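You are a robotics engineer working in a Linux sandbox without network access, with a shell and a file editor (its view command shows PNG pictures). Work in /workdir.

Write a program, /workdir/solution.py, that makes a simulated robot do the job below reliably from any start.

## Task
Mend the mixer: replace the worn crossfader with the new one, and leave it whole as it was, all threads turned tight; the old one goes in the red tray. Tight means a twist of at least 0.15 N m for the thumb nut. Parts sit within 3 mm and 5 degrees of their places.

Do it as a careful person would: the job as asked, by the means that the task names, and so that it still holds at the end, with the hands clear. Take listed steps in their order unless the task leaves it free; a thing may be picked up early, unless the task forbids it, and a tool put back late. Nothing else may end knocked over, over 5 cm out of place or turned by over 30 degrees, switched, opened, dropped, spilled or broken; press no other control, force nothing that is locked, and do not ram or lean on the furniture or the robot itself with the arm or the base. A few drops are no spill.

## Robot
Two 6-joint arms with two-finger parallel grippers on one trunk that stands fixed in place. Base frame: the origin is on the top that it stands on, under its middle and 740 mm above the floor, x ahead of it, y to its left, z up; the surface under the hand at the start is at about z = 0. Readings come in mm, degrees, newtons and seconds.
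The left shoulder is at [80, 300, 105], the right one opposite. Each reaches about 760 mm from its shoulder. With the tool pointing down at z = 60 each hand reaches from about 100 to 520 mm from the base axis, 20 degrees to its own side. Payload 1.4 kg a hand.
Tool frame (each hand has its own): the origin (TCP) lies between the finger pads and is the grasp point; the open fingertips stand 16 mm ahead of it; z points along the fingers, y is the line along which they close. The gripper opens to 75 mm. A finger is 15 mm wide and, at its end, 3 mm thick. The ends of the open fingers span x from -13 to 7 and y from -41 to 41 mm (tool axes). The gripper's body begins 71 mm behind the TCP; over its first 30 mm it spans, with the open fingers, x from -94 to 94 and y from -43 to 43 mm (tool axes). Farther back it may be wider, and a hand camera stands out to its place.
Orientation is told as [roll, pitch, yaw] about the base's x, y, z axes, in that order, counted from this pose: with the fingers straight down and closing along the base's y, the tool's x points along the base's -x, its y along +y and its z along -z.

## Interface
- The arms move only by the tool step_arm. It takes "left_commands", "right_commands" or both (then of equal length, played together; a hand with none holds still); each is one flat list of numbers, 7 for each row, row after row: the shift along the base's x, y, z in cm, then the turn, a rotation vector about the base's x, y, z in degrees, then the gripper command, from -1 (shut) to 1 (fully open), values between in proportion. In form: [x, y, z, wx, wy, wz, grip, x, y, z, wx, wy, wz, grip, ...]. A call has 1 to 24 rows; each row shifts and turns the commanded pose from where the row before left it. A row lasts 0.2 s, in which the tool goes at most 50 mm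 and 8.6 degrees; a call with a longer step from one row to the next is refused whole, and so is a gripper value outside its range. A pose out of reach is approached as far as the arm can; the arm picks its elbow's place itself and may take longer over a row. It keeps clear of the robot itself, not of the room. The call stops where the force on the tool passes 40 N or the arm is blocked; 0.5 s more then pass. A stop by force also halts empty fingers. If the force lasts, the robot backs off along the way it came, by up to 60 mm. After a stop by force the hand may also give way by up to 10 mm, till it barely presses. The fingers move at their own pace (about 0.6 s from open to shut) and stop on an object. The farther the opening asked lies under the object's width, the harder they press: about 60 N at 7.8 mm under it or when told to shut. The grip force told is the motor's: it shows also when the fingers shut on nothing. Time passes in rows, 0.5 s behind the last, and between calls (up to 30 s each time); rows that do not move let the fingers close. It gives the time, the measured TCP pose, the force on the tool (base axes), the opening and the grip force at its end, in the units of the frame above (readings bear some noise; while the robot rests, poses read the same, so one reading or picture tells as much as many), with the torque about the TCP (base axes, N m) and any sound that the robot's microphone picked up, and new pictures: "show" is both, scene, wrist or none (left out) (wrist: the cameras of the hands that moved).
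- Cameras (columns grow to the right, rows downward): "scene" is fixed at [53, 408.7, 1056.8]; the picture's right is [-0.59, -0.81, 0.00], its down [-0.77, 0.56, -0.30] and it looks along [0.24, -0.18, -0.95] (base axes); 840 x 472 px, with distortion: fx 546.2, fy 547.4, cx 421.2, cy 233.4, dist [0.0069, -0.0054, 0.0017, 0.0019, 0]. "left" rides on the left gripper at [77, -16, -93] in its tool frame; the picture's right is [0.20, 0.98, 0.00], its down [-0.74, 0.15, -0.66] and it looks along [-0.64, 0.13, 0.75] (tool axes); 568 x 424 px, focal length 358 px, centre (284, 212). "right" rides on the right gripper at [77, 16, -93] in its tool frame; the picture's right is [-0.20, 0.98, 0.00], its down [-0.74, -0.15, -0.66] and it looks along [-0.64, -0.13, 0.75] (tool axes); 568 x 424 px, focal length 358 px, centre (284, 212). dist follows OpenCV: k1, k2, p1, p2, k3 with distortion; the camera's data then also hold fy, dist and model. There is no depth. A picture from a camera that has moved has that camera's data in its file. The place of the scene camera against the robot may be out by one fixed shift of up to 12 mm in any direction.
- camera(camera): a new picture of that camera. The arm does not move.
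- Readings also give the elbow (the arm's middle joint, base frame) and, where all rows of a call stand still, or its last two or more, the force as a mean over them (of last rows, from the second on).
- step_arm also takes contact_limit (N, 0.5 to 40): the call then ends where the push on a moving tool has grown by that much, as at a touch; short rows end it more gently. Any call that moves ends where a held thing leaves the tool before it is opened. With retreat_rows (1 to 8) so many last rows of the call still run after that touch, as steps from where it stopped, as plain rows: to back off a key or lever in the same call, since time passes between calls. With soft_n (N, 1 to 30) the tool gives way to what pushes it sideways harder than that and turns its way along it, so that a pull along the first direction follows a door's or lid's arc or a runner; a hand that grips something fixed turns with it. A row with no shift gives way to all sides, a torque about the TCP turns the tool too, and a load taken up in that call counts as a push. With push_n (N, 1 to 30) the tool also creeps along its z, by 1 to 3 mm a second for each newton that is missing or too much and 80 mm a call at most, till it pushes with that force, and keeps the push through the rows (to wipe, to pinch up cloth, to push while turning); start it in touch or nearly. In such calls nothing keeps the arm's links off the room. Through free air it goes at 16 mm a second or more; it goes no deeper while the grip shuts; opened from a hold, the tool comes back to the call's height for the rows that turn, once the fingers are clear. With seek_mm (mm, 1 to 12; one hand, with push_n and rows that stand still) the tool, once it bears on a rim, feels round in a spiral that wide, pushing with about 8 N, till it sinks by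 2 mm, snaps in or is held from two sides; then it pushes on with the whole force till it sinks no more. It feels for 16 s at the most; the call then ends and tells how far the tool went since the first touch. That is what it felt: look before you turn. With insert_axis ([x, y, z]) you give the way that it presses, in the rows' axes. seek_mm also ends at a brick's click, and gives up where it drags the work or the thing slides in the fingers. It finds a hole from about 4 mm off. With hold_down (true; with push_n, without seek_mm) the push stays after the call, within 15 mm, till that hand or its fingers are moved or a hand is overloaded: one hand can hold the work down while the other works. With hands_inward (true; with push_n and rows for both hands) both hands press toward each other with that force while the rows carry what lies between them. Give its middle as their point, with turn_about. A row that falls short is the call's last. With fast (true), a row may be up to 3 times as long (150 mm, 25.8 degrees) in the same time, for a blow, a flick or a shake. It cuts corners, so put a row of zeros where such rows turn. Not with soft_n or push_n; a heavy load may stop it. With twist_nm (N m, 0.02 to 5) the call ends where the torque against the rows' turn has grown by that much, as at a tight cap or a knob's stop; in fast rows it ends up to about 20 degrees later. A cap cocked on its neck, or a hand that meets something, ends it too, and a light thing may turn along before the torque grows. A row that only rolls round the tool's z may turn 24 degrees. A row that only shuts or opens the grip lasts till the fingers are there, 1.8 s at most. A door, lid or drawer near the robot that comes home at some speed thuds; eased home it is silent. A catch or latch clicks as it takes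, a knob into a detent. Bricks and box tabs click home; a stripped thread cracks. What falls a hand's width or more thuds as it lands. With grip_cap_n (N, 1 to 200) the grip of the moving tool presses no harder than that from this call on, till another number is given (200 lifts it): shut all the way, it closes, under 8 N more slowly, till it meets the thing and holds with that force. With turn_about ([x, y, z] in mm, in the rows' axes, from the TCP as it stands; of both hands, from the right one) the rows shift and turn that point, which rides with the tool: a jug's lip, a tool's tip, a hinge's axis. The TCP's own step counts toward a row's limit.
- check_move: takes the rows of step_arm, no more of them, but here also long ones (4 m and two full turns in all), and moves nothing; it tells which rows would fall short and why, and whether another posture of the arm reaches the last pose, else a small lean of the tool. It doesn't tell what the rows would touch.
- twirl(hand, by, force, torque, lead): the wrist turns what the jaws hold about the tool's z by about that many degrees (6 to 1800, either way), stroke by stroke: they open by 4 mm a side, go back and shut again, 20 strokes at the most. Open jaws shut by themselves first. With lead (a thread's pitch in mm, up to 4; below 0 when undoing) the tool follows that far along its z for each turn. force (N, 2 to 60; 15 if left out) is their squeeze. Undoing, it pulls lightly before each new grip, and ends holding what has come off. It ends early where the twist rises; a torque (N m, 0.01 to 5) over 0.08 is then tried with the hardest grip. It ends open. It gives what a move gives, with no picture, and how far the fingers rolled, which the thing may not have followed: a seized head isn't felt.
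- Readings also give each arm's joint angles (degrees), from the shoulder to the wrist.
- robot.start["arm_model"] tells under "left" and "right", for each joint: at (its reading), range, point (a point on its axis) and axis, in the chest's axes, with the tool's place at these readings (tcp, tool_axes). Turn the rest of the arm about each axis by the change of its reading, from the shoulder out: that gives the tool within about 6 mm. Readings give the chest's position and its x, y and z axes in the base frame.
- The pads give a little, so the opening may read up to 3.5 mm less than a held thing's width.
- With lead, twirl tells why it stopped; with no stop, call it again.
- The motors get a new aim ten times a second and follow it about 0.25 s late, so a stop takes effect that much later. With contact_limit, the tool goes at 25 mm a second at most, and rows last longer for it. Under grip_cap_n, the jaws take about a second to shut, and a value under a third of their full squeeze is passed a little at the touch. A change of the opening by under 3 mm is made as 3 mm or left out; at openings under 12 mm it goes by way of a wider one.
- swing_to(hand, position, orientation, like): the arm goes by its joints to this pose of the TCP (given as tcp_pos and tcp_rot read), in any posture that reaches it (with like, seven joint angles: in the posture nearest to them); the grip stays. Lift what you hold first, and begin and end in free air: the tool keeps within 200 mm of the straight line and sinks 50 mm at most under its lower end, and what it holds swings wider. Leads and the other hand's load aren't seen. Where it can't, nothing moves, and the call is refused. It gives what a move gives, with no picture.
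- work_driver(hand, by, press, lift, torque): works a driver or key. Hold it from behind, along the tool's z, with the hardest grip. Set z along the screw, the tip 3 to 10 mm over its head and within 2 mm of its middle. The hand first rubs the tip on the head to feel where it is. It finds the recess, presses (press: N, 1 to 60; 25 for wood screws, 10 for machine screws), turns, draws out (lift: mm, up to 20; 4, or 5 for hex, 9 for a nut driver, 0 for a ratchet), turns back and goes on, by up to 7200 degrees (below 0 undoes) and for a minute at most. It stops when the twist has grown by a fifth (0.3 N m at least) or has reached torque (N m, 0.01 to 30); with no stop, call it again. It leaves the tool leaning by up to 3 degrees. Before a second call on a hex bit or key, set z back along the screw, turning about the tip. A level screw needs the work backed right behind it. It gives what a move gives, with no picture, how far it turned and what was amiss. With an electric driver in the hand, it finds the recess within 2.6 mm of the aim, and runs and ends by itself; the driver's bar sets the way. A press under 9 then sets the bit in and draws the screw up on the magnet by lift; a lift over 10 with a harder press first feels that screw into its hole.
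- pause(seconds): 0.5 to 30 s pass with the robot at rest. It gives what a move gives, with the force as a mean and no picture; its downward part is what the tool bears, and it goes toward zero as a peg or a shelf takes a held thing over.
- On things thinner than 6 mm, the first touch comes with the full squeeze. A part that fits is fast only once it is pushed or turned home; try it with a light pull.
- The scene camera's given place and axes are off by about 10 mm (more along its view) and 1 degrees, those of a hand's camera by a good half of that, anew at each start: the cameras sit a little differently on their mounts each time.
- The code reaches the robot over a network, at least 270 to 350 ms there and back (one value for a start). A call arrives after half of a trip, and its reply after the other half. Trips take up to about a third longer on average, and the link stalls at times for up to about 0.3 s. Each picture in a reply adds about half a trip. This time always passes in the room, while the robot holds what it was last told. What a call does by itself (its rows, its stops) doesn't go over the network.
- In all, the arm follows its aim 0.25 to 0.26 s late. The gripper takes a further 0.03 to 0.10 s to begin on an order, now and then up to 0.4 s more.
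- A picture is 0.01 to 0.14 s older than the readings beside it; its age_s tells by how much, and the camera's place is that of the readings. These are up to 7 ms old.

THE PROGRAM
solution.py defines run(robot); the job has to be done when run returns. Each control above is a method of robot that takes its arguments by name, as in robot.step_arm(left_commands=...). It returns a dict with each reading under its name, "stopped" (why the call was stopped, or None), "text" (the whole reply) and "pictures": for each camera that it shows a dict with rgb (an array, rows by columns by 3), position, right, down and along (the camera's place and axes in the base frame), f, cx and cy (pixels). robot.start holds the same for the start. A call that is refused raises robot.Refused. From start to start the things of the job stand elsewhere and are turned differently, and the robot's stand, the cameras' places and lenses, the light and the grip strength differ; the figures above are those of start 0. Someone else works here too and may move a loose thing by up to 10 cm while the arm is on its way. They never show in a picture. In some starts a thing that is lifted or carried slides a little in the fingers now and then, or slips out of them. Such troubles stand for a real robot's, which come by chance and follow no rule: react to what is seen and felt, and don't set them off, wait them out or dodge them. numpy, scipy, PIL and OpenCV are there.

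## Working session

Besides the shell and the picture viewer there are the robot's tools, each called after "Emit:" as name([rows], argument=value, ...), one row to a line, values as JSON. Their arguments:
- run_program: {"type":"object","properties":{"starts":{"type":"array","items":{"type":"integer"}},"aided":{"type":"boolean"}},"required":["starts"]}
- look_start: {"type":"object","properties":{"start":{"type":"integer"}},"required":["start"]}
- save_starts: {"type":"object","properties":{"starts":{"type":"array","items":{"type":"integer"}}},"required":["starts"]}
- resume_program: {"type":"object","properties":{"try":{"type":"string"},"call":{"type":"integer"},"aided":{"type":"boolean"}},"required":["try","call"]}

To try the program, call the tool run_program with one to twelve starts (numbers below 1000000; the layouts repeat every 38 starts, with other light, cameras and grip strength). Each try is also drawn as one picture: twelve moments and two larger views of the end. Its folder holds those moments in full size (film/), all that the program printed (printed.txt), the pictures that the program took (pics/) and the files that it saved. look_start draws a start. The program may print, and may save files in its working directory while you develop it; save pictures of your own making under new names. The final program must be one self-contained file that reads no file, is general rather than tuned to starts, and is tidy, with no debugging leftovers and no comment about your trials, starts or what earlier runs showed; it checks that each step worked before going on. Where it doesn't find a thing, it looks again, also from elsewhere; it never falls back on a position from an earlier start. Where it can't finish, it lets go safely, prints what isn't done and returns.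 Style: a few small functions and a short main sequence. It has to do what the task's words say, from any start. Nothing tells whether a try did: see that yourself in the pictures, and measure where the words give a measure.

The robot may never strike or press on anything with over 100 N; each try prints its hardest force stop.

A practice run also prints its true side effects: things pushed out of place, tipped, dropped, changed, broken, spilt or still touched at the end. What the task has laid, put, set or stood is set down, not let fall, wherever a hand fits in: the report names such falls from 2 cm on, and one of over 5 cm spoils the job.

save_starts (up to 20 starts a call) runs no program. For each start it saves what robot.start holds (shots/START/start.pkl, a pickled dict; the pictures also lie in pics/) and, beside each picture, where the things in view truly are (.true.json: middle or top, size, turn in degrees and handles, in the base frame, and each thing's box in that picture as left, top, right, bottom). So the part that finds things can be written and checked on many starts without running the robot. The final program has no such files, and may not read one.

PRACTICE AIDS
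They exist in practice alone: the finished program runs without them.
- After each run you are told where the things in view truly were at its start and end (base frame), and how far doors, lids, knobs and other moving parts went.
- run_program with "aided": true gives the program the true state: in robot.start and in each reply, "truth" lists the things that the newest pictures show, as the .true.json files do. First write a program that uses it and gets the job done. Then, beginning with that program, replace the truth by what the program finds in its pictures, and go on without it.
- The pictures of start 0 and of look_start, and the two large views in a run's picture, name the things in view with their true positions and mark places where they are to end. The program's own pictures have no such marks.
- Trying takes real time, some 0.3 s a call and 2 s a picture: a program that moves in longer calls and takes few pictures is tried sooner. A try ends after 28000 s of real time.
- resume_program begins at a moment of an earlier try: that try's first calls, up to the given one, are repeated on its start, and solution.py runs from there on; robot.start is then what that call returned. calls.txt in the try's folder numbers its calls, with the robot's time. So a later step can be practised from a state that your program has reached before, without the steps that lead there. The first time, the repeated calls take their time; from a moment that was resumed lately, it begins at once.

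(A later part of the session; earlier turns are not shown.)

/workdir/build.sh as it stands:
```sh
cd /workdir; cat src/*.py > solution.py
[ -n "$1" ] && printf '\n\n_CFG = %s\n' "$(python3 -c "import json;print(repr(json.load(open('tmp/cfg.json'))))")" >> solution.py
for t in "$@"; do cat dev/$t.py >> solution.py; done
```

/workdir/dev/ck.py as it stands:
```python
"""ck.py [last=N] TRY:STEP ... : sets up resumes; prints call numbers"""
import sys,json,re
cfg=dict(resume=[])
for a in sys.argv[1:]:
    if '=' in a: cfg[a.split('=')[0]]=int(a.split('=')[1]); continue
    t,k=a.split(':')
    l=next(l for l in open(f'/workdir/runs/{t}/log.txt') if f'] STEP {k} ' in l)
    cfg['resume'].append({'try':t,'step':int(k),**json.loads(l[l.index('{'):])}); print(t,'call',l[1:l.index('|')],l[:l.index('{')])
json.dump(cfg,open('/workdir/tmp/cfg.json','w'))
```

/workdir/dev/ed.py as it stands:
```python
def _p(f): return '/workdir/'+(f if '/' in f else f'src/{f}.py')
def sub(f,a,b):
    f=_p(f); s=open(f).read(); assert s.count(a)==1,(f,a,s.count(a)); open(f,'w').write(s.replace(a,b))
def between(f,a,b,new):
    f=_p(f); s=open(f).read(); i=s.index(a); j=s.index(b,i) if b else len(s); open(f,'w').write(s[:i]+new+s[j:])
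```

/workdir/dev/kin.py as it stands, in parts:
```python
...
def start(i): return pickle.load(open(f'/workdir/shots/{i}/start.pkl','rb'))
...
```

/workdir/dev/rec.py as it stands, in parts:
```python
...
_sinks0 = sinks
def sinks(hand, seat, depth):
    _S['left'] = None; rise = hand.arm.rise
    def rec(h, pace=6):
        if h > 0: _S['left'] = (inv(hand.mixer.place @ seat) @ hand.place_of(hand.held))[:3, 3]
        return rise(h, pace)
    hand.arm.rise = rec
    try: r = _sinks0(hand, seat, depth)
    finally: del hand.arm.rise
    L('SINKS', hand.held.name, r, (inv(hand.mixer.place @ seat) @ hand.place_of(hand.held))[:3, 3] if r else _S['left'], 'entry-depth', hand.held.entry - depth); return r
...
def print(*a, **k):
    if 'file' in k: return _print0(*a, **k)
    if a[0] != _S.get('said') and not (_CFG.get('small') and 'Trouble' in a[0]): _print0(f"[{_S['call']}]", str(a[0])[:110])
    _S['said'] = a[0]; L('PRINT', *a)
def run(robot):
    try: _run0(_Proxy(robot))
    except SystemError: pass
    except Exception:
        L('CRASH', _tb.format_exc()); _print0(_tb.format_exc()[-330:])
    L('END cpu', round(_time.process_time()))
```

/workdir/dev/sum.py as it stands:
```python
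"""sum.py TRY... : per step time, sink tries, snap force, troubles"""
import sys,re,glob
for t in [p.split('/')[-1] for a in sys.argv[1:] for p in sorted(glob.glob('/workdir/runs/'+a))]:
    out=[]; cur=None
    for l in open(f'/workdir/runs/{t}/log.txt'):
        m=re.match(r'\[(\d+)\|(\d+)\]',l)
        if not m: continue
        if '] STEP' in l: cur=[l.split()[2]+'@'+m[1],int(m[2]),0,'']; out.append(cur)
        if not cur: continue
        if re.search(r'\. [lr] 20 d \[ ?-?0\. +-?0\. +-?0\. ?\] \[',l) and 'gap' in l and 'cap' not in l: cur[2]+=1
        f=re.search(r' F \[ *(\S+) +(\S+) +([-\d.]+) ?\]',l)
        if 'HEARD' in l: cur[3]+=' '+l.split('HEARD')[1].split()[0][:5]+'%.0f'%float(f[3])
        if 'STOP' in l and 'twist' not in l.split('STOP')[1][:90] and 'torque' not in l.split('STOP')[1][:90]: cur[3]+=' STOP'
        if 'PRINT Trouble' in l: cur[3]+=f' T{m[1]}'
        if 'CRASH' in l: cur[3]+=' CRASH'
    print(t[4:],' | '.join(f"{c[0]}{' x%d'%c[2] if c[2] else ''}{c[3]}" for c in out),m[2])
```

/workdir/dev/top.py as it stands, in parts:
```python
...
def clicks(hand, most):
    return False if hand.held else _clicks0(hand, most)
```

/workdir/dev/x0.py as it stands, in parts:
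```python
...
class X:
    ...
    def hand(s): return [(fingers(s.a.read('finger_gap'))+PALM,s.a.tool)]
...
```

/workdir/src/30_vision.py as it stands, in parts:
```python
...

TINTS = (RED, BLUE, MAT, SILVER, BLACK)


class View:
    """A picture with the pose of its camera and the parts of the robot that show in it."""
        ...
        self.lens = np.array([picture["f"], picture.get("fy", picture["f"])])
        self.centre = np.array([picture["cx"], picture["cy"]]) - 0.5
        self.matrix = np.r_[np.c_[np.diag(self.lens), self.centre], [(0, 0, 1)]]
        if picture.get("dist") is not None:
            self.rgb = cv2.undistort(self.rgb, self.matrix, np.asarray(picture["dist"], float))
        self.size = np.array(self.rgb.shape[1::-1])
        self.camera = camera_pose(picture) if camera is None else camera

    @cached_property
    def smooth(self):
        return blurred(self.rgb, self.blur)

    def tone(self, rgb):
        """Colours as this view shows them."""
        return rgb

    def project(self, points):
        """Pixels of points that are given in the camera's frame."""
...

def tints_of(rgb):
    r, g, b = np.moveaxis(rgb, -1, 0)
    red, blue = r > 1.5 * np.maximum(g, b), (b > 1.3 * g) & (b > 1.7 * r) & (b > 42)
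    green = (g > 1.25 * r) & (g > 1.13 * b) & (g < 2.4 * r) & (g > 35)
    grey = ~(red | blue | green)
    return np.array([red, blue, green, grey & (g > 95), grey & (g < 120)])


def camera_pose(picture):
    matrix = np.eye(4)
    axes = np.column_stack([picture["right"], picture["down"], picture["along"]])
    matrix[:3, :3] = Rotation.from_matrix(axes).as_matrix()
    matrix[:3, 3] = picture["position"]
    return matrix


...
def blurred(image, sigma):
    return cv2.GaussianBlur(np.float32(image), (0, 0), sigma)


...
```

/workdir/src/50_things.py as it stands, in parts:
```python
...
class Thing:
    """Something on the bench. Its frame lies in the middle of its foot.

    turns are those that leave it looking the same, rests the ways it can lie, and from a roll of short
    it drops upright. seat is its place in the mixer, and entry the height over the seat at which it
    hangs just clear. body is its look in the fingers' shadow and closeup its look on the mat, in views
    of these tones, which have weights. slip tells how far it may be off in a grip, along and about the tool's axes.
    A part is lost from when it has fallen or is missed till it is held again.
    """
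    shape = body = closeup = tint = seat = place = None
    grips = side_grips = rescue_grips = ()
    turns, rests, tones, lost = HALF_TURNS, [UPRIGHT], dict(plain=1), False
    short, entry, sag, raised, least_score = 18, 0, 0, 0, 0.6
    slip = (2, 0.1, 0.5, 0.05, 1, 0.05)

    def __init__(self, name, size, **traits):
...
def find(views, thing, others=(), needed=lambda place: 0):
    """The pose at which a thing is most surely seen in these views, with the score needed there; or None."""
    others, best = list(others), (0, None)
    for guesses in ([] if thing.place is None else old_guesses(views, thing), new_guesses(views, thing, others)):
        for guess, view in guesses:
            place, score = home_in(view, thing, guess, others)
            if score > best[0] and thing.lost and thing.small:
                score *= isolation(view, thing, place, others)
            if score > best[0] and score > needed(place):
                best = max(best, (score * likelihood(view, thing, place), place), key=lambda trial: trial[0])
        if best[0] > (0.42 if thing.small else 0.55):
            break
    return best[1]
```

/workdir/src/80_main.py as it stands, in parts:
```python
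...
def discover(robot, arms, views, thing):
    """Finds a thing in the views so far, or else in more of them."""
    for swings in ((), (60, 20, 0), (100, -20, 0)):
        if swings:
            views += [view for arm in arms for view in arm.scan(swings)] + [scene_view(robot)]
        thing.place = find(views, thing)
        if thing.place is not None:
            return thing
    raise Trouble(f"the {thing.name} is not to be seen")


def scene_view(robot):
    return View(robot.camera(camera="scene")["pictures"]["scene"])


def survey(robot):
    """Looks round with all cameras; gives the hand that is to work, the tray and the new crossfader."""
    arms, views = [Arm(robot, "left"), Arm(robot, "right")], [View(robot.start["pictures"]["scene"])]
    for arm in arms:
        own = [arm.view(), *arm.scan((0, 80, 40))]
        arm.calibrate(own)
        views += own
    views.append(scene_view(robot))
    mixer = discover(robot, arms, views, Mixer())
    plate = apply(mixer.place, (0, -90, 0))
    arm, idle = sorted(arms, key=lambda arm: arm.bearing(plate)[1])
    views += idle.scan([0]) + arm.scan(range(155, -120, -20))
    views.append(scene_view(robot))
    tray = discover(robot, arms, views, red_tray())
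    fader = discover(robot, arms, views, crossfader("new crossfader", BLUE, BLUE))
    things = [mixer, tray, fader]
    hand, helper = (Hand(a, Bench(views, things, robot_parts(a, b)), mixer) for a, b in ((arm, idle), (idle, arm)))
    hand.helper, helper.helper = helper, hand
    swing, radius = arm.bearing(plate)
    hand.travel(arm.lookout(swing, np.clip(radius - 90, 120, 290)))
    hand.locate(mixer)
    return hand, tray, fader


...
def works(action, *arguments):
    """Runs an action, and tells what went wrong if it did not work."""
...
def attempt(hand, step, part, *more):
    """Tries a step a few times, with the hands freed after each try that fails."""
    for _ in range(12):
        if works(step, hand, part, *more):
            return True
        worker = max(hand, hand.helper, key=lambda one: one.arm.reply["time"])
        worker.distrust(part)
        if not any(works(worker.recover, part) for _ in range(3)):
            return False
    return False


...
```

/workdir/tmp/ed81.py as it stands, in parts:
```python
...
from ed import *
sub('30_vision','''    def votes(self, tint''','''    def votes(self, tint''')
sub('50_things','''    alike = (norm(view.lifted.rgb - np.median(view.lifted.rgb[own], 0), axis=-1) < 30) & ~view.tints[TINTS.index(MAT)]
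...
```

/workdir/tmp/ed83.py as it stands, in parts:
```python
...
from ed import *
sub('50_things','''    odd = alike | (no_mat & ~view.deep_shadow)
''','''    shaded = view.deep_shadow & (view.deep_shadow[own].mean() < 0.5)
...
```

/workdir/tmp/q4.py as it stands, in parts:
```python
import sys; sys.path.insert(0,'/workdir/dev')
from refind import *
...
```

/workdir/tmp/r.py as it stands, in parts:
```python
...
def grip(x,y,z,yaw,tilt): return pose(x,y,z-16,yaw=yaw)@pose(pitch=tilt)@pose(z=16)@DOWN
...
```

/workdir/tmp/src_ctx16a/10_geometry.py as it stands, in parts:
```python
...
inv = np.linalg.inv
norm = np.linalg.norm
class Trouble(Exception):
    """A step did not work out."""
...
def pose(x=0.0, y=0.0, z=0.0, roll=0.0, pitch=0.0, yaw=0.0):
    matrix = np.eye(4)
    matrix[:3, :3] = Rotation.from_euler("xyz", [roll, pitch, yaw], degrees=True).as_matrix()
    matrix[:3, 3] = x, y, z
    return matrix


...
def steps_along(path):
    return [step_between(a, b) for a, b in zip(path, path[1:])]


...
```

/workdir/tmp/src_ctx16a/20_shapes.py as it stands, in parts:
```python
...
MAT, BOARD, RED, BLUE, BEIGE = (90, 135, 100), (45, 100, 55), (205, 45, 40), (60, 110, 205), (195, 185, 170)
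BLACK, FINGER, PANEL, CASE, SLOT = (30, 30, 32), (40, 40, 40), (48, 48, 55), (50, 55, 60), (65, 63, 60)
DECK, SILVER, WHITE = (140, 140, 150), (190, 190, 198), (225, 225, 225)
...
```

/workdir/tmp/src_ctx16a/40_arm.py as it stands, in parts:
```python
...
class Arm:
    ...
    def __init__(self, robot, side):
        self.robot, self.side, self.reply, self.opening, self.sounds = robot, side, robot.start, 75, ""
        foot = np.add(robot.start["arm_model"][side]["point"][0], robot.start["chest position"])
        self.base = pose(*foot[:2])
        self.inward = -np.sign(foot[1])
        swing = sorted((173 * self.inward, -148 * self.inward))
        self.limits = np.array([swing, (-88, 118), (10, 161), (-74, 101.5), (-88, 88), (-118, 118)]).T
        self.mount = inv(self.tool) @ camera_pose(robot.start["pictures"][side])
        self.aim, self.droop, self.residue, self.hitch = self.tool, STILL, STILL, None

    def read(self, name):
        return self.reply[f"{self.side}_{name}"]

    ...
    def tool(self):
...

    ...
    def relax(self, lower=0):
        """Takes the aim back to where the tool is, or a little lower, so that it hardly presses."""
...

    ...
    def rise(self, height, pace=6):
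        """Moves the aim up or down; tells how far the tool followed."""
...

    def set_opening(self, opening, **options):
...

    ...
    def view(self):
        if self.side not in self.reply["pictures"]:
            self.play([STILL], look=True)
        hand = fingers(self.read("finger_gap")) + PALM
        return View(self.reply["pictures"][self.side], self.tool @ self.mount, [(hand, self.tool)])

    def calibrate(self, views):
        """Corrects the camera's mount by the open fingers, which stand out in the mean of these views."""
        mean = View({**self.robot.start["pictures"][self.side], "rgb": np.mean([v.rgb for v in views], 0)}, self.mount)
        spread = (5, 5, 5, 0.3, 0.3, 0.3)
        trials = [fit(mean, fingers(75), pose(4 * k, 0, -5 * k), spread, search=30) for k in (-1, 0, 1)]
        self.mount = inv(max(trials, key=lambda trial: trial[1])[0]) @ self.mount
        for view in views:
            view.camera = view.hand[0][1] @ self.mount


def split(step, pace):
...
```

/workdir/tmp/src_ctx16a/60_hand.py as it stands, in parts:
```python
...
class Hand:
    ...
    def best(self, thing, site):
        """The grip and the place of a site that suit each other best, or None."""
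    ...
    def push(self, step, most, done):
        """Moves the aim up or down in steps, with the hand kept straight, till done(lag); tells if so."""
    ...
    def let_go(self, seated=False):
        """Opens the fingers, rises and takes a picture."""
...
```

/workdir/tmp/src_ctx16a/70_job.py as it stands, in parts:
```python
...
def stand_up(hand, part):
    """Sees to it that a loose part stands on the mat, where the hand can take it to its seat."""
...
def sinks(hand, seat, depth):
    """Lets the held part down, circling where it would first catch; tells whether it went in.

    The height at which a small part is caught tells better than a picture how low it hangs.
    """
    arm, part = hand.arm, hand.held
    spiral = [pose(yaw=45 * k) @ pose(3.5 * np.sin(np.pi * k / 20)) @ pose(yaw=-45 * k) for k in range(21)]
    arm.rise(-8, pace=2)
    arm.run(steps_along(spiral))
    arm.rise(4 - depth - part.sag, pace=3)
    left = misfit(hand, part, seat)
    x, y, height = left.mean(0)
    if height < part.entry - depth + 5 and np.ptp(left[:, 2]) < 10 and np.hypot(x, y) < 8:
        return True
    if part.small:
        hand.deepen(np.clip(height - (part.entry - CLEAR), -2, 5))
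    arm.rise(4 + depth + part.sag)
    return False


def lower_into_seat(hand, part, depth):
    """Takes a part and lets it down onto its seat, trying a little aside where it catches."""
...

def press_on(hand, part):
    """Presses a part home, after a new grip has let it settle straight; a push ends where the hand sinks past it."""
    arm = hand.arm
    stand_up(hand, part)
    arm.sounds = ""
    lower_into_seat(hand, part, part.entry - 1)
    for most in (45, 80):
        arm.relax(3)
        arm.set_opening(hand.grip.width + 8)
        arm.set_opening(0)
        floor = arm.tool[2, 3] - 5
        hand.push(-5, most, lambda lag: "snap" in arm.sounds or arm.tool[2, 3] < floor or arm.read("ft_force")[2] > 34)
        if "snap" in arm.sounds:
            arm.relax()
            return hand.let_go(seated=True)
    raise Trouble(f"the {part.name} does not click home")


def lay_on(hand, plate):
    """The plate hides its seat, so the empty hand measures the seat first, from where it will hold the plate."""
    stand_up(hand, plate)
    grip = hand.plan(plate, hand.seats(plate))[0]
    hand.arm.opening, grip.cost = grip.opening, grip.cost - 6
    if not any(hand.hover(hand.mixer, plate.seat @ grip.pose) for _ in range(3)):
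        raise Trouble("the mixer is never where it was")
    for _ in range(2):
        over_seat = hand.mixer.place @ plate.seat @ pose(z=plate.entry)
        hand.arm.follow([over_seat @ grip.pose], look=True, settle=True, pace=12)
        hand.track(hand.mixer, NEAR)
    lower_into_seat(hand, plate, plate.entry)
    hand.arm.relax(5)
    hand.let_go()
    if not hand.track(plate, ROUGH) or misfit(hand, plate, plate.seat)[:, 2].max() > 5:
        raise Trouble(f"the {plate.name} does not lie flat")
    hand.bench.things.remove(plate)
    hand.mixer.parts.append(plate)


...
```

```bash
cd /workdir && cat > tmp/q8.py <<'E'
import re,glob,numpy as np
rows=[]
for f in sorted(glob.glob('/workdir/runs/0[34]*/log.txt')):
    t=f.split('/')[-2]
    if t[:3] in('040','042','047'): continue
    step=None; seq=[]; lean=None; prev=None; armed=False
    def flush():
        global seq
        if len(seq)>1 and max(s[1] for s in seq)>7: rows.append((t,step,lean,seq))
        seq=[]
    for l in open(f):
        if '] STEP' in l: flush(); step=l.split()[2]; armed=False
        m=re.search(r'plan .* w([\d.]+) lean(\d+)',l)
        if m: lean=(float(m[1]),int(m[2]))
        if 'SINKS' in l and 'True' in l: armed=True
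        if 'PRINT' in l: flush(); armed=False
        if step not in('8','12','13','14') or not armed: continue
        m=re.search(r'\. [lr] (\d+) d \[(.*?)\] \[.*?\] -> \[(.*?)\] .* gap ([\d.]+) F \[(.*?)\]',l)
        if not m: continue
        d=[float(x) for x in m[2].split()]; z=float(m[3].split()[2]); F=float(m[5].split()[2])
        if m[1]=='1' and d[2]==-5:
            if not seq: seq=[(prev,0,'')]
            seq.append((z,F,'snap' if 'snap' in l else 'STOP' if 'STOP' in l else ''))
        else: flush()
        prev=z
ok=[r for r in rows if r[3][-1][2]=='snap']; bad=[r for r in rows if r[3][-1][2]!='snap']
print(len(ok),len(bad))
a=np.array([(max(s[1] for s in r[3]),r[3][0][0]-r[3][-2][0],r[3][0][0]-r[3][-1][0],len(r[3])-1) for r in ok])
print(np.percentile(a,[5,25,50,75,90,95,99,100],axis=0).round(1))
print('late snaps');
for r in ok:
    if r[3][0][0]-r[3][-2][0]>4.5: print(r[0],r[1],r[2],' '.join(f'{r[3][0][0]-z:.1f}/{F:.0f}' for z,F,_ in r[3][4:]))
print('no snap')
for r in bad: print(r[0],r[1],r[2],' '.join(f'{r[3][0][0]-z:.1f}/{F:.0f}{s}' for z,F,s in r[3][4:]))
E
python3 tmp/q8.py | cut -c1-190
```

```text
181 40
[[12.1  0.6  1.7  3. ]
 [15.9  1.2  2.3  4. ]
 [19.4  1.7  2.9  6. ]
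 [23.8  2.3  3.6  8. ]
 [26.4  3.   4.8  9. ]
 [27.3  3.6  5.5 11. ]
 [29.6  4.6  7.6 13. ]
 [32.6  6.9  8.1 13. ]]
late snaps
041_start108 14 (13.5, 10) 1.3/18 1.8/20 3.6/25 5.3/28 6.7/32
046_start250 14 (23.4, 10) 1.8/11 2.1/11 2.3/15 2.2/17 2.4/19 3.1/20 3.4/22 4.6/24 6.9/25 8.0/26
no snap
038_start58 12 (23.4, 10) 1.2/9 1.6/9 1.8/12 2.1/14 2.0/16 2.2/17
038_start66 12 (23.4, 20) 1.5/8 2.0/11 2.2/10 2.5/14 3.1/15 3.3/18
038_start66 13 (23.4, 10) 1.3/10 1.7/13 1.9/15 2.1/16 2.7/18 3.0/23
038_start68 12 (13.5, 0) 1.3/11 1.7/15 2.2/18 2.5/20 3.0/23 4.2/23
041_start105 13 (23.4, 20) 1.5/10 2.0/15 2.3/16 2.7/20 3.2/22 5.6/22
041_start105 13 (23.4, 20) 1.1/15 1.9/17 2.2/20 2.7/22 6.0/24 6.5/28 6.6/29 9.1/33 9.5/36 0.1/5STOP
041_start105 13 (23.4, 10) 1.6/10 1.8/13 2.0/17 2.4/18 3.4/21 3.5/23
041_start108 8 (19.1, 10) 0.9/23 3.1/25 3.7/29 5.3/33 5.4/36 0.4/3STOP
041_start112 12 (13.5, 20) 1.2/10 1.7/9 2.2/11 2.4/12 2.6/14 3.0/15
041_start86 12 (13.5, 0) 1.1/12 1.1/17 1.2/18 1.4/20 1.6/24 4.5/25
041_start96 13 (23.4, 10) 1.1/9 1.3/13 1.5/13 1.8/14 2.1/16 2.4/20
041_start96 14 (13.5, 0) 1.1/13 1.4/15 1.7/18 1.9/18 2.2/21 2.5/25
041_start99 8 (19.1, 0) 0.6/9 1.0/11 0.9/12 1.1/14 1.2/16 1.3/20
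046_start206 12 (23.4, 10) 0.9/10 1.4/11 1.7/13 2.1/15 2.3/17 2.6/20
046_start209 12 (23.4, 0) 1.2/14 1.5/16 2.2/18 2.4/20 2.7/24 3.8/25
046_start212 8 (19.1, 0) 1.2/11 1.7/13 2.1/16 2.4/16 2.6/20 2.6/21
046_start212 14 (23.4, 10) 1.5/9 1.7/10 1.9/14 2.4/15 2.7/16 2.9/19
046_start215 14 (23.4, 10) 1.0/7 1.6/12 1.8/15 2.0/16 2.1/19 2.4/20
046_start250 14 (23.4, 10) 1.3/9 1.6/12 2.0/13 2.4/16 2.5/16 2.7/20
046_start253 14 (23.4, 10) 0.9/7 1.0/13 1.3/12 1.4/16 1.8/18 2.0/20
046_start253 14 (23.4, 10) 1.2/10 1.3/13 1.4/14 1.7/17 1.9/17 2.1/20 2.2/24 2.4/25 3.6/28 7.3/28 7.7/29 7.9/32 8.1/35
046_start253 14 (23.4, 0) 0.9/10 1.2/12 1.5/12 1.6/15 1.8/17 2.0/19
046_start259 12 (23.4, 10) 1.2/11 1.7/13 1.9/15 2.3/19 2.8/22 3.1/25
046_start259 12 (23.4, 10) 1.1/15 1.4/16 2.0/18 2.1/22 2.3/23 3.7/27 5.9/27 7.7/30 7.6/33 8.0/36 0.0/6STOP
046_start259 12 (23.4, 10) 1.3/11 1.7/14 1.9/16 2.1/20 2.7/21 2.9/24
048_start304 12 (23.4, 10) 1.1/7 1.1/10 1.4/11 1.8/18 2.1/18 2.2/17
048_start304 13 (13.5, 10) 0.6/11 1.2/12 1.4/14 1.6/16 1.7/20 1.9/19
048_start304 14 (13.5, 0) 1.1/10 1.3/13 1.6/15 2.0/18 2.1/20 2.5/23
048_start310 12 (13.5, 0) 0.8/12 1.2/16 1.5/18 1.8/20 2.6/22 4.0/23
048_start313 14 (23.4, 10) 2.1/18 2.5/23 4.3/27 4.5/31 4.7/38
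048_start313 14 (23.4, 10) 2.6/25 4.4/30 4.6/34 0.3/4STOP
049_start345 12 (13.5, 0) 1.6/13 2.0/17 2.5/17 2.9/20 3.4/23 6.5/23
049_start345 12 (13.5, 0) 1.7/12 2.2/16 2.4/18 2.9/20 4.6/23 7.3/24
049_start345 12 (13.5, 0) 1.4/15 2.0/15 2.4/19 3.1/18 3.4/23 5.6/25
049_start361 12 (23.4, 0) 1.3/11 1.8/15 1.9/16 2.5/20 2.8/22 3.0/23
049_start375 13 (13.5, 30) 0.9/13 1.4/15 1.6/16 1.8/20 2.8/21 4.2/25
049_start375 13 (13.5, 30) 1.1/14 1.3/17 1.4/20 1.7/22 3.3/24 4.7/25 5.8/28
049_start375 13 (23.4, 0) 0.9/11 1.3/12 1.5/16 1.7/20 1.9/22 2.0/23
049_start375 14 (23.4, 10) 1.4/14 1.6/17 1.9/20 2.1/21 2.4/24 2.7/26
049_start375 14 (23.4, 10) 1.6/15 1.7/16 2.0/19 2.2/22 2.8/24 3.5/27 5.7/29
```

```bash
cd /workdir && cat > tmp/ed84.py <<'E'
import sys; sys.path.insert(0,'/workdir/dev')
from ed import *
# colour cast
sub('30_vision','''TINTS = (RED, BLUE, MAT, SILVER, BLACK)
''','''TINTS, MAT_HUE = (RED, BLUE, MAT, SILVER, BLACK), np.array([0.79, 1, 0.775])
''')
sub('30_vision','''    @cached_property
    def smooth(self):''','''    def balanced(self, gains):
        self.rgb = np.clip(self.rgb * gains + 0.5, 0, 255).astype(np.uint8)
        return self

    @cached_property
    def smooth(self):''')
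sub('30_vision','''def tints_of(rgb):''','''def colour_gains(views):
    """The gains that take a camera's colour cast out of its views, so that the mat has its own hue."""
    soft = np.concatenate([blurred(view.rgb, 1.2) for view in views]) + 4
    r, g, b = np.moveaxis(soft, -1, 0)
    green = (g * g > 1.27 * r * b) & (g > 0.97 * np.maximum(r, b)) & (g > 50)
    return MAT_HUE * np.median(g[green, None] / soft[green], 0) if green.mean() > 0.03 else 1


def tints_of(rgb):''')
sub('40_arm','''        self.mount = inv(self.tool) @ camera_pose(robot.start["pictures"][side])
''','''        self.mount, self.gains = inv(self.tool) @ camera_pose(robot.start["pictures"][side]), 1
''')
sub('40_arm','''        return View(self.reply["pictures"][self.side], self.tool @ self.mount, [(hand, self.tool)])
''','''        return View(self.reply["pictures"][self.side], self.tool @ self.mount, [(hand, self.tool)]).balanced(self.gains)
''')
sub('40_arm','''        """Corrects the camera's mount by the open fingers, which stand out in the mean of these views."""
''','''        """Corrects the camera's colours, and its mount by the open fingers, which stand out in the views' mean."""
        self.gains = colour_gains(views)
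        views = [view.balanced(self.gains) for view in views]
''')
sub('80_main','''def scene_view(robot):
    return View(robot.camera(camera="scene")["pictures"]["scene"])
''','''def scene_view(robot):
    view = View(robot.camera(camera="scene")["pictures"]["scene"])
    return view.balanced(colour_gains([view]))
''')
sub('80_main','''[View(robot.start["pictures"]["scene"])]''','''[scene_view(robot)]''')
# strays
sub('50_things','''            if score > best[0] and thing.lost and thing.small:
''','''            if score > best[0] and thing.small and (thing.lost or norm((place - thing.place)[:2, 3]) > 30):
''')
sub('80_main','''    for _ in range(12):
        if works(step, hand, part, *more):
            return True
''','''    for count in range(12):
        if works(step, hand, part, *more):
            return True
        part.lost |= count > 0 and part.small and part in hand.bench.things
''')
sub('50_things','''    A part is lost from when it has fallen or is missed till it is held again.''','''    A part is lost from when it has fallen, is missed or can't be taken, till it is held again.''')
# press
between('70_job','def press_on(hand, part):','def lay_on(','''def clicks(hand, most, give):
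    """Pushes the gripped part down till it clicks, the hand has given that much or the force is high; tells which."""
    arm, floor = hand.arm, hand.arm.tool[2, 3] - give
    hand.push(-5, most, lambda lag: "snap" in arm.sounds or arm.tool[2, 3] < floor or arm.read("ft_force")[2] > 30)
    if "snap" not in arm.sounds:
        for row in spiral(lambda share: pose(pitch=4 * share)):
            arm.run([row])
            if "snap" in arm.sounds:
                break
    arm.relax()
    return "snap" in arm.sounds


def press_on(hand, part):
    """Presses a part home, after a new grip has let it settle straight."""
    arm = hand.arm
    stand_up(hand, part)
    arm.sounds = ""
    lower_into_seat(hand, part, part.entry - 1)
    for most, give in ((55, 5), (80, 9)):
        arm.relax(3)
        arm.set_opening(hand.grip.width + 8)
        arm.set_opening(0)
        if clicks(hand, most, give):
            return hand.let_go(seated=True)
    raise Trouble(f"the {part.name} does not click home")


''')
sub('70_job','''def sinks(hand, seat, depth):''','''def spiral(offset):
    """Steps that circle out to an offset and back in; offset gives the pose for a share of the way out."""
    return steps_along([pose(yaw=45 * k) @ offset(np.sin(np.pi * k / 20)) @ pose(yaw=-45 * k) for k in range(21)])


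def sinks(hand, seat, depth):''')
sub('70_job','''    spiral = [pose(yaw=45 * k) @ pose(3.5 * np.sin(np.pi * k / 20)) @ pose(yaw=-45 * k) for k in range(21)]
    arm.rise(-8, pace=2)
    arm.run(steps_along(spiral))
''','''    arm.rise(-8, pace=2)
    arm.run(spiral(lambda share: pose(3.5 * share)))
''')
E
python3 tmp/ed84.py; cat dev/rec.py | grep -n -i -E 'resume|mount|gains|def ' | head -50; cat src/10_geometry.py | sed -n 1,200p | grep -n -A6 'def steps_along\|def step_between'
```

```text
7:def L(*a):
10:    def __init__(s, r): s._r = r; s.start = r.start; s.Refused = r.Refused
11:    def __getattr__(s, n):
13:        def g(**k):
30:def _wrap(cls, name, fmt):
32:    def g(s, *a, **k):
39:def fit(view, shape, guess, spread, others=(), search=0, faint=30):
41:def _snap(tag):
48:def measure(view, thing, guess, doubt, others, search, centre=UPRIGHT):
57:def sinks(hand, seat, depth):
59:    def rec(h, pace=6):
67:def find(views, thing, others=(), possible=lambda place: 0):
74:def _parts(mixer, tray, fader): return [mixer, tray, fader, mixer.fader, mixer.plate, *mixer.nuts, *mixer.caps]
75:def _dump(hand, tray, fader, k):
77:    _pickle.dump(dict(step=k, call=_S['call'], side=hand.arm.side, hands=[dict(mount=h.arm.mount, opening=h.arm.opening, mat=h.bench.mat.astype(np.float16), open=h.bench.open.astype(np.float16)) for h in (hand, helper)],
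79:def _load(robot, c):
88:        a.reply, a.mount, a.opening = now, h['mount'], h['opening']; a.aim = a.tool
94:def _cfg(): return _CFG
95:def survey(robot):
98:        c = min(_cfg()['resume'], key=lambda c: norm(np.array(c['tcp']) - robot.start[c['side'] + '_tcp_pos']))
99:        _S['which'] = _cfg()['resume'].index(c); _S['first'] = c['step']; r = _load(robot, c)
103:def steps_of_job(*a):
105:def attempt(hands, *st):
109:def print(*a, **k):
113:def run(robot):
46:def step_between(a, b):
47-    """Shift and turn, in the base's axes, that lead from one pose to another."""
48-    return np.r_[b[:3, 3] - a[:3, 3], to_twist(b @ inv(a))[3:]]
49-
50-
51-def stepped(a, step):
52-    b = to_pose(np.r_[0, 0, 0, step[3:]]) @ a
--
57:def steps_along(path):
58-    return [step_between(a, b) for a, b in zip(path, path[1:])]
59-
60-
61-def apply(matrix, points):
62-    """Points moved by a pose, or by each of a stack of poses."""
63-    shift = matrix[..., None, :3, 3] if matrix.ndim > 2 else matrix[:3, 3]
```

```bash
cd /workdir && sed -i "s/dict(mount=h.arm.mount, opening/dict(mount=h.arm.mount, gains=h.arm.gains, opening/; s/h\['opening'\]; a.aim = a.tool/h['opening']; a.aim = a.tool; a.gains = h.get('gains', 1)/" dev/rec.py && sed -n 100,128p dev/rec.py | cut -c1-200; python3 dev/ck.py cap=4800 049_start345:12 049_start375:13 046_start253:14 046_start259:12; sh build.sh rec
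```

```text
    else: r = _survey0(robot)
    _S['state'] = r; L('SURVEY', r[0].arm.side, [(t.name, t.place[:2, 3], round(heading(t.place))) for t in r[0].bench.things])
    return r
def steps_of_job(*a):
    _S['k'] = _S['first']; return _steps0(*a)[_S['first']:_S['last'] + 1]
def attempt(hands, *st):
    k = _S['k']; _S['k'] += 1; _dump(*_S['state'], k); arm = _S['state'][0].arm
    L('STEP', k, st[0].__name__, st[1].name, _json.dumps(dict(side=arm.side, tcp=list(arm.read('tcp_pos'))))); return _attempt0(hands, *st)
_print0 = print
def print(*a, **k):
    if 'file' in k: return _print0(*a, **k)
    if a[0] != _S.get('said') and not (_CFG.get('small') and 'Trouble' in a[0]): _print0(f"[{_S['call']}]", str(a[0])[:110])
    _S['said'] = a[0]; L('PRINT', *a)
def run(robot):
    try: _run0(_Proxy(robot))
    except SystemError: pass
    except Exception:
        L('CRASH', _tb.format_exc()); _print0(_tb.format_exc()[-330:])
    L('END cpu', round(_time.process_time()))
049_start345 call 637 [637|2034] STEP 12 press_on left cap 
049_start375 call 674 [674|1987] STEP 13 press_on right cap 
046_start253 call 651 [651|1950] STEP 14 press_on red cap 
046_start259 call 817 [817|2069] STEP 12 press_on left cap 
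```

Emit:
resume_program(try="049_start345", call=637)

```text
start 345: the program ran to its end; ended at 2347 s after 143 calls; force stops 0; side effects: none; picture: runs/050_start345/film.png
truly, at the start (base frame, mm): scratch mixer middle [348.0, 110.0, 38.0], turned -123.0 degrees; face plate middle [285.0, 151.0, 69.0], turned -123.0 degrees; new crossfader middle [262.0, 354.0, 10.0], turned 100.0 degrees; thumb nut middle [293.0, 248.0, 69.0], turned -123.0 degrees; black fader cap middle [336.0, 161.0, 72.0], turned -123.0 degrees; thumb nut middle [199.0, 106.0, 69.0], turned -123.0 degrees; black fader cap middle [296.0, 101.0, 72.0], turned -123.0 degrees; red fader cap middle [258.0, 169.0, 72.0], turned -123.0 degrees; worn crossfader middle [258.0, 169.0, 54.0], turned -123.0 degrees; scrap tray top [374.0, 460.0, 4.0], turned -173.0 degrees; cable tie tub middle [389.0, -276.0, 56.0], turned -135.0 degrees; red tray middle [374.0, 460.0, 13.0], turned -173.0 degrees; jack packet middle [297.0, -354.0, 20.0], turned -128.0 degrees; contact cleaner tin middle [212.0, -438.0, 70.0], turned -135.0 degrees; leaflet middle [800.0, 279.0, 133.0], turned -149.0 degrees
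truly, at the end (base frame, mm): scratch mixer middle [345.0, 109.0, 38.0], turned -122.0 degrees; face plate middle [281.0, 149.0, 69.0], turned -123.0 degrees; new crossfader middle [255.0, 166.0, 54.0], turned 57.0 degrees; thumb nut middle [288.0, 246.0, 69.0], turned -42.0 degrees; black fader cap middle [332.0, 160.0, 72.0], turned -123.0 degrees; thumb nut middle [197.0, 103.0, 69.0], turned -76.0 degrees; black fader cap middle [294.0, 99.0, 72.0], turned -123.0 degrees; red fader cap middle [255.0, 166.0, 72.0], turned -123.0 degrees; worn crossfader middle [381.0, 464.0, 23.0], turned -173.0 degrees; scrap tray top [374.0, 460.0, 4.0], turned -173.0 degrees; contact cleaner tin middle [212.0, -438.0, 70.0], turned -135.0 degrees; jack packet middle [297.0, -354.0, 20.0], turned -128.0 degrees; cable tie tub middle [389.0, -276.0, 56.0], turned -135.0 degrees; red tray middle [374.0, 460.0, 13.0], turned -173.0 degrees
[780] The mixer is mended.
```

Emit:
resume_program(try="049_start375", call=674)

```text
start 375: the program ran to its end; ended at 2185 s after 106 calls; force stops 0; side effects: none; picture: runs/051_start375/film.png
truly, at the start (base frame, mm): scratch mixer middle [376.0, 106.0, 38.0], turned -144.0 degrees; face plate middle [332.0, 167.0, 69.0], turned -144.0 degrees; new crossfader middle [165.0, 27.0, 10.0], turned 23.0 degrees; thumb nut middle [373.0, 255.0, 69.0], turned -144.0 degrees; black fader cap middle [382.0, 158.0, 72.0], turned -144.0 degrees; thumb nut middle [235.0, 155.0, 69.0], turned -144.0 degrees; black fader cap middle [324.0, 115.0, 72.0], turned -144.0 degrees; red fader cap middle [313.0, 192.0, 72.0], turned -144.0 degrees; worn crossfader middle [313.0, 192.0, 54.0], turned -144.0 degrees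; scrap tray top [487.0, 348.0, 4.0], turned -130.0 degrees; cable tie tub middle [460.0, -346.0, 56.0], turned -135.0 degrees; red tray middle [487.0, 348.0, 13.0], turned -130.0 degrees; jack packet middle [368.0, -424.0, 20.0], turned -128.0 degrees; contact cleaner tin middle [283.0, -509.0, 70.0], turned -135.0 degrees; leaflet middle [782.0, 211.0, 133.0], turned -135.0 degrees
truly, at the end (base frame, mm): scratch mixer middle [376.0, 106.0, 38.0], turned -144.0 degrees; face plate middle [332.0, 168.0, 69.0], turned -144.0 degrees; new crossfader middle [313.0, 193.0, 54.0], turned 36.0 degrees; thumb nut middle [373.0, 255.0, 69.0], turned -65.0 degrees; black fader cap middle [383.0, 158.0, 72.0], turned -145.0 degrees; thumb nut middle [235.0, 156.0, 69.0], turned -28.0 degrees; black fader cap middle [324.0, 116.0, 72.0], turned -145.0 degrees; red fader cap middle [313.0, 193.0, 72.0], turned 36.0 degrees; worn crossfader middle [488.0, 349.0, 23.0], turned 95.0 degrees; scrap tray top [487.0, 348.0, 4.0], turned -130.0 degrees; contact cleaner tin middle [283.0, -509.0, 70.0], turned -135.0 degrees; jack packet middle [368.0, -424.0, 20.0], turned -128.0 degrees; cable tie tub middle [460.0, -346.0, 56.0], turned -135.0 degrees; red tray middle [487.0, 348.0, 13.0], turned -130.0 degrees
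[780] The mixer is mended.
```

```bash
cd /workdir; python3 dev/sum.py '05[01]*' | cut -c1-200; for t in 050_start345 051_start375; do grep -B7 -A1 'HEARD snap' runs/$t/log.txt | grep -v '    check' | grep ' d \[' | sed -e 's/  */ /g; s/\[ /[/g; s/ \]/]/g; s/|[0-9]*\] \./]/' | cut -c1-135; echo; done
```

```text
start345 12@637 x1 snap25 | 13@687 x1 snap15 | 14@728 x2 snap22 2347
start375 13@674 x1 snap25 | 14@729 x1 snap30 2185
[677] l 1 d [0. 0. -5.] [0.2 0.6 0.] -> [329.3 149.9 86.1] [5.1 -0.4 -121.9] gap 13.4 F [-3.9 -0.1 14.4] Tz 0.03 
[678] l 1 d [0. 0. -5.] [0.1 0.6 -0.1] -> [329.5 149.8 85.5] [4.8 -0.4 -121.9] gap 13.4 F [-4.8 0.7 17.3] Tz 0.06 
[679] l 1 d [0. 0. -5.] [0.1 0.3 0.] -> [329.5 149.7 85.2] [4.8 -0.4 -121.9] gap 13.4 F [-4.5 0.2 20.5] Tz 0.04 
[680] l 1 d [0. 0. -5.] [0. 0.4 -0.1] -> [329.3 149.8 84.5] [4.8 -0.4 -121.9] gap 13.4 F [-6. -0.3 22.6] Tz 0.03 
[681] l 1 d [0. 0. -5.] [0. 0.4 -0.1] -> [329.2 149.9 82.1] [4.3 -0.4 -121.9] gap 13.4 F [-7.6 -1.3 23.2] Tz 0.05 
[682] l 1 d [0. 0. 0.] [-0.4 0.4 0.] -> [329.3 150.1 81.5] [4.1 -0.5 -121.9] gap 13.4 F [-6.3 -0.1 23.5] Tz 0.08 
[683] l 1 d [0. 0. 0.] [-0.8 -0.4 0.] -> [329.4 149.9 83.9] [4.8 -0.8 -121.9] gap 13.4 F [-5.3 -0.7 24.7] Tz 0.03 
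[684] l 1 d [0. 0. 0.] [-0.1 -1.3 0.] -> [328.6 150.1 82.8] [5.7 -0.7 -122.] gap 13.4 F [-4.9 -0.2 25.3] Tz 0.06 HEARD snap 
[685] l 6 d [-0.8 0.7 41.7] [-0.1 -3.3 0.6] -> [328.4 149.6 87.1] [6.2 -0.4 -121.9] gap 13.4 F [-1. 0.4 0.4] Tz 0.06 
[719] l 1 d [-0.5 0.3 1.5] [0.1 0.1 0.] -> [288.4 87.7 85.5] [-0.6 -4.6 -31.6] gap 23.5 F [0.9 -1.3 1.4] Tz 0.0 
[720] l 1 d [0. 0. 0.] [0. 0. 0.] -> [288.7 87.2 85.2] [-0.6 -4.7 -31.7] gap 31.4 F [1.3 -0.6 0.8] Tz 0.03 
[721] l 1 d [0. 0. 0.] [0. 0. 0.] -> [288.6 87.2 85.2] [-0.6 -4.8 -31.7] gap 23.4 F [0.8 -0.9 2.1] Tz -0.01 
[722] l 1 d [0. 0. -5.] [0. 0. 0.] -> [289.2 87.4 84.8] [-0.6 -4.8 -31.6] gap 23.4 F [1.4 -0.1 5.8] Tz 0.05 
[723] l 1 d [0. 0. -5.] [0. 0. 0.] -> [288.4 86.9 84.6] [-0.7 -5.2 -31.7] gap 23.4 F [2.4 -2.9 8.1] Tz -0.01 
[724] l 1 d [0. 0. -5.] [0.2 0.3 0.] -> [288.4 87. 84.2] [-0.7 -5.2 -31.7] gap 23.4 F [0.6 -0.5 12.2] Tz 0.0 
[725] l 1 d [0. 0. -5.] [0.3 0.2 0.] -> [289. 87.4 82.8] [-0.7 -5.3 -31.7] gap 23.4 F [1.1 -2.1 14.7] Tz 0.06 HEARD snap 
[726] l 3 d [0.5 0.3 20.8] [-1. -1.1 0.] -> [288.1 86.8 84.5] [-0.6 -5.4 -31.8] gap 23.4 F [2.3 -1.9 1.6] Tz -0.04 
[768] l 1 d [0. 0. 0.] [0. 0. 0.] -> [252.2 156.3 85.4] [-0.3 -4.8 -31.9] gap 21.4 F [0.3 0.5 1.] Tz -0.01 
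[769] l 1 d [0. 0. 0.] [0. 0. 0.] -> [252.1 156.2 85.5] [-0.3 -4.8 -31.9] gap 13.4 F [0.5 -0.2 0.3] Tz 0.0 
[770] l 1 d [0. 0. -5.] [0. 0. 0.] -> [252.3 156.3 85.1] [-0.3 -4.9 -31.9] gap 13.4 F [2.1 -1. 6.6] Tz 0.02 
[771] l 1 d [0. 0. -5.] [0.1 0.1 0.] -> [251.8 156.1 84.9] [-0.4 -5.5 -32.] gap 13.4 F [1.5 -0.4 9.4] Tz -0.04 
[772] l 1 d [0. 0. -5.] [0.3 0.4 0.1] -> [251.4 156.2 84.3] [-0.4 -5.7 -31.8] gap 13.4 F [1.3 -0.8 14.5] Tz -0.03 
[773] l 1 d [0. 0. -5.] [0.5 0.6 -0.1] -> [251.7 156.5 83.6] [-0.4 -5.1 -31.8] gap 13.4 F [-0.2 0.6 15.2] Tz -0.03 
[774] l 1 d [0. 0. -5.] [0.2 0.1 -0.1] -> [251.9 156.8 83.3] [-0.4 -5.2 -31.7] gap 13.4 F [0.6 -0.6 20.3] Tz 0.01 
[775] l 1 d [0. 0. -5.] [0.2 0.3 -0.1] -> [252. 156.3 82.2] [-0.4 -5.2 -31.7] gap 13.4 F [-0.4 -0.8 21.7] Tz 0.01 HEARD snap 
[776] l 4 d [0.5 -1. 28.9] [-1.6 -1.9 0.3] -> [251.5 155.7 84.2] [-0.4 -5.2 -31.8] gap 13.4 F [-0.5 0.5 1.6] Tz -0.03 

[719] l 1 d [0. 0. -5.] [0.2 0.1 0.] -> [318.3 112.6 82.2] [2.1 -30.3 31.1] gap 13.4 F [-0.7 -0.3 8.4] Tz 0.01 
[720] l 1 d [0. 0. -5.] [0.2 0.3 0.1] -> [318.7 113. 82.] [2.3 -30.3 30.7] gap 13.4 F [-2.5 -0.8 11.2] Tz 0.09 
[721] l 1 d [0. 0. -5.] [0.2 0.3 0.3] -> [318.5 112.6 81.7] [2.3 -30.6 30.8] gap 13.4 F [-3.1 1.4 10.3] Tz 0.01 
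[722] l 1 d [0. 0. -5.] [0. 0.5 0.3] -> [318.7 112.8 81.5] [2.2 -30.6 31.] gap 13.4 F [-3.9 -0.8 16.] Tz 0.04 
[723] l 1 d [0. 0. -5.] [0.1 0.5 0.1] -> [318.7 112.6 81.2] [2.3 -30.6 30.8] gap 13.4 F [-5.9 1.1 17.5] Tz 0.07 
[724] l 1 d [0. 0. -5.] [0. 0.5 0.2] -> [318.7 112.5 81.] [2.3 -30.6 30.9] gap 13.4 F [-6.8 -0.2 19.6] Tz 0.1 
[725] l 1 d [0. 0. -5.] [0.1 0.5 0.2] -> [318.4 112.6 78.7] [2.8 -30.5 30.6] gap 13.4 F [-7.2 1. 21.7] Tz 0.08 
[726] l 1 d [0. 0. -5.] [-0.2 0.2 0.2] -> [318.2 112.6 78.2] [2.8 -30.5 30.6] gap 13.4 F [-6. -0.3 25.1] Tz 0.09 HEARD snap 
[727] l 6 d [-0.4 -0.8 42.9] [-0.3 -3.3 -1.6] -> [317.7 112.1 81.8] [2.6 -30.7 30.5] gap 13.4 F [0.6 -0.8 3.4] Tz 0.03 
[766] l 1 d [0. 0. -5.] [0. 0.1 0.] -> [316. 188.6 81.5] [-0.7 10.8 -148.8] gap 23.6 F [-3.4 -1.5 11.9] Tz -0.01 
[767] l 1 d [0. 0. -5.] [-0.1 0.6 0.2] -> [316. 188.5 81.2] [-0.7 10.7 -148.7] gap 23.6 F [-4.8 -1.7 16.2] Tz -0.03 
[768] l 1 d [0. 0. -5.] [-0.1 0.6 0.] -> [315.9 188.2 81.] [-0.7 10.6 -148.6] gap 23.6 F [-7.7 -2.3 18.9] Tz 0.06 
[769] l 1 d [0. 0. -5.] [0. 0.4 0.] -> [315.7 188.2 80.] [-0.8 10.5 -148.7] gap 23.6 F [-9.6 -3.4 21.9] Tz 0.0 
[770] l 1 d [0. 0. -5.] [0. 0.4 0.] -> [315.5 188.2 78.1] [-1. 10.4 -148.6] gap 23.6 F [-10.9 -1.9 22.3] Tz 0.03 
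[771] l 1 d [0. 0. -5.] [-0.1 0.2 -0.1] -> [315.5 188.3 77.6] [-1.1 10.4 -148.6] gap 23.6 F [-9.4 -3.4 26.8] Tz 0.0 
[772] l 1 d [0. 0. -5.] [-0.2 0.1 -0.1] -> [314.6 188.9 76.2] [-0.9 10.4 -148.9] gap 23.6 F [-13. -4.4 29.2] Tz 0.04 
[773] l 1 d [0. 0. 0.] [-0.4 0.5 0.] -> [315.1 188.2 76.6] [-0.8 10.1 -148.8] gap 23.6 F [-14.2 -4.1 30.2] Tz 0.07 HEARD snap 
[774] l 6 d [-1. -1. 40.7] [0.4 -3.2 -0.2] -> [315.1 189. 80.6] [-0.3 10.6 -148.7] gap 23.6 F [-3.3 0.1 1.5] Tz 0.07 
```

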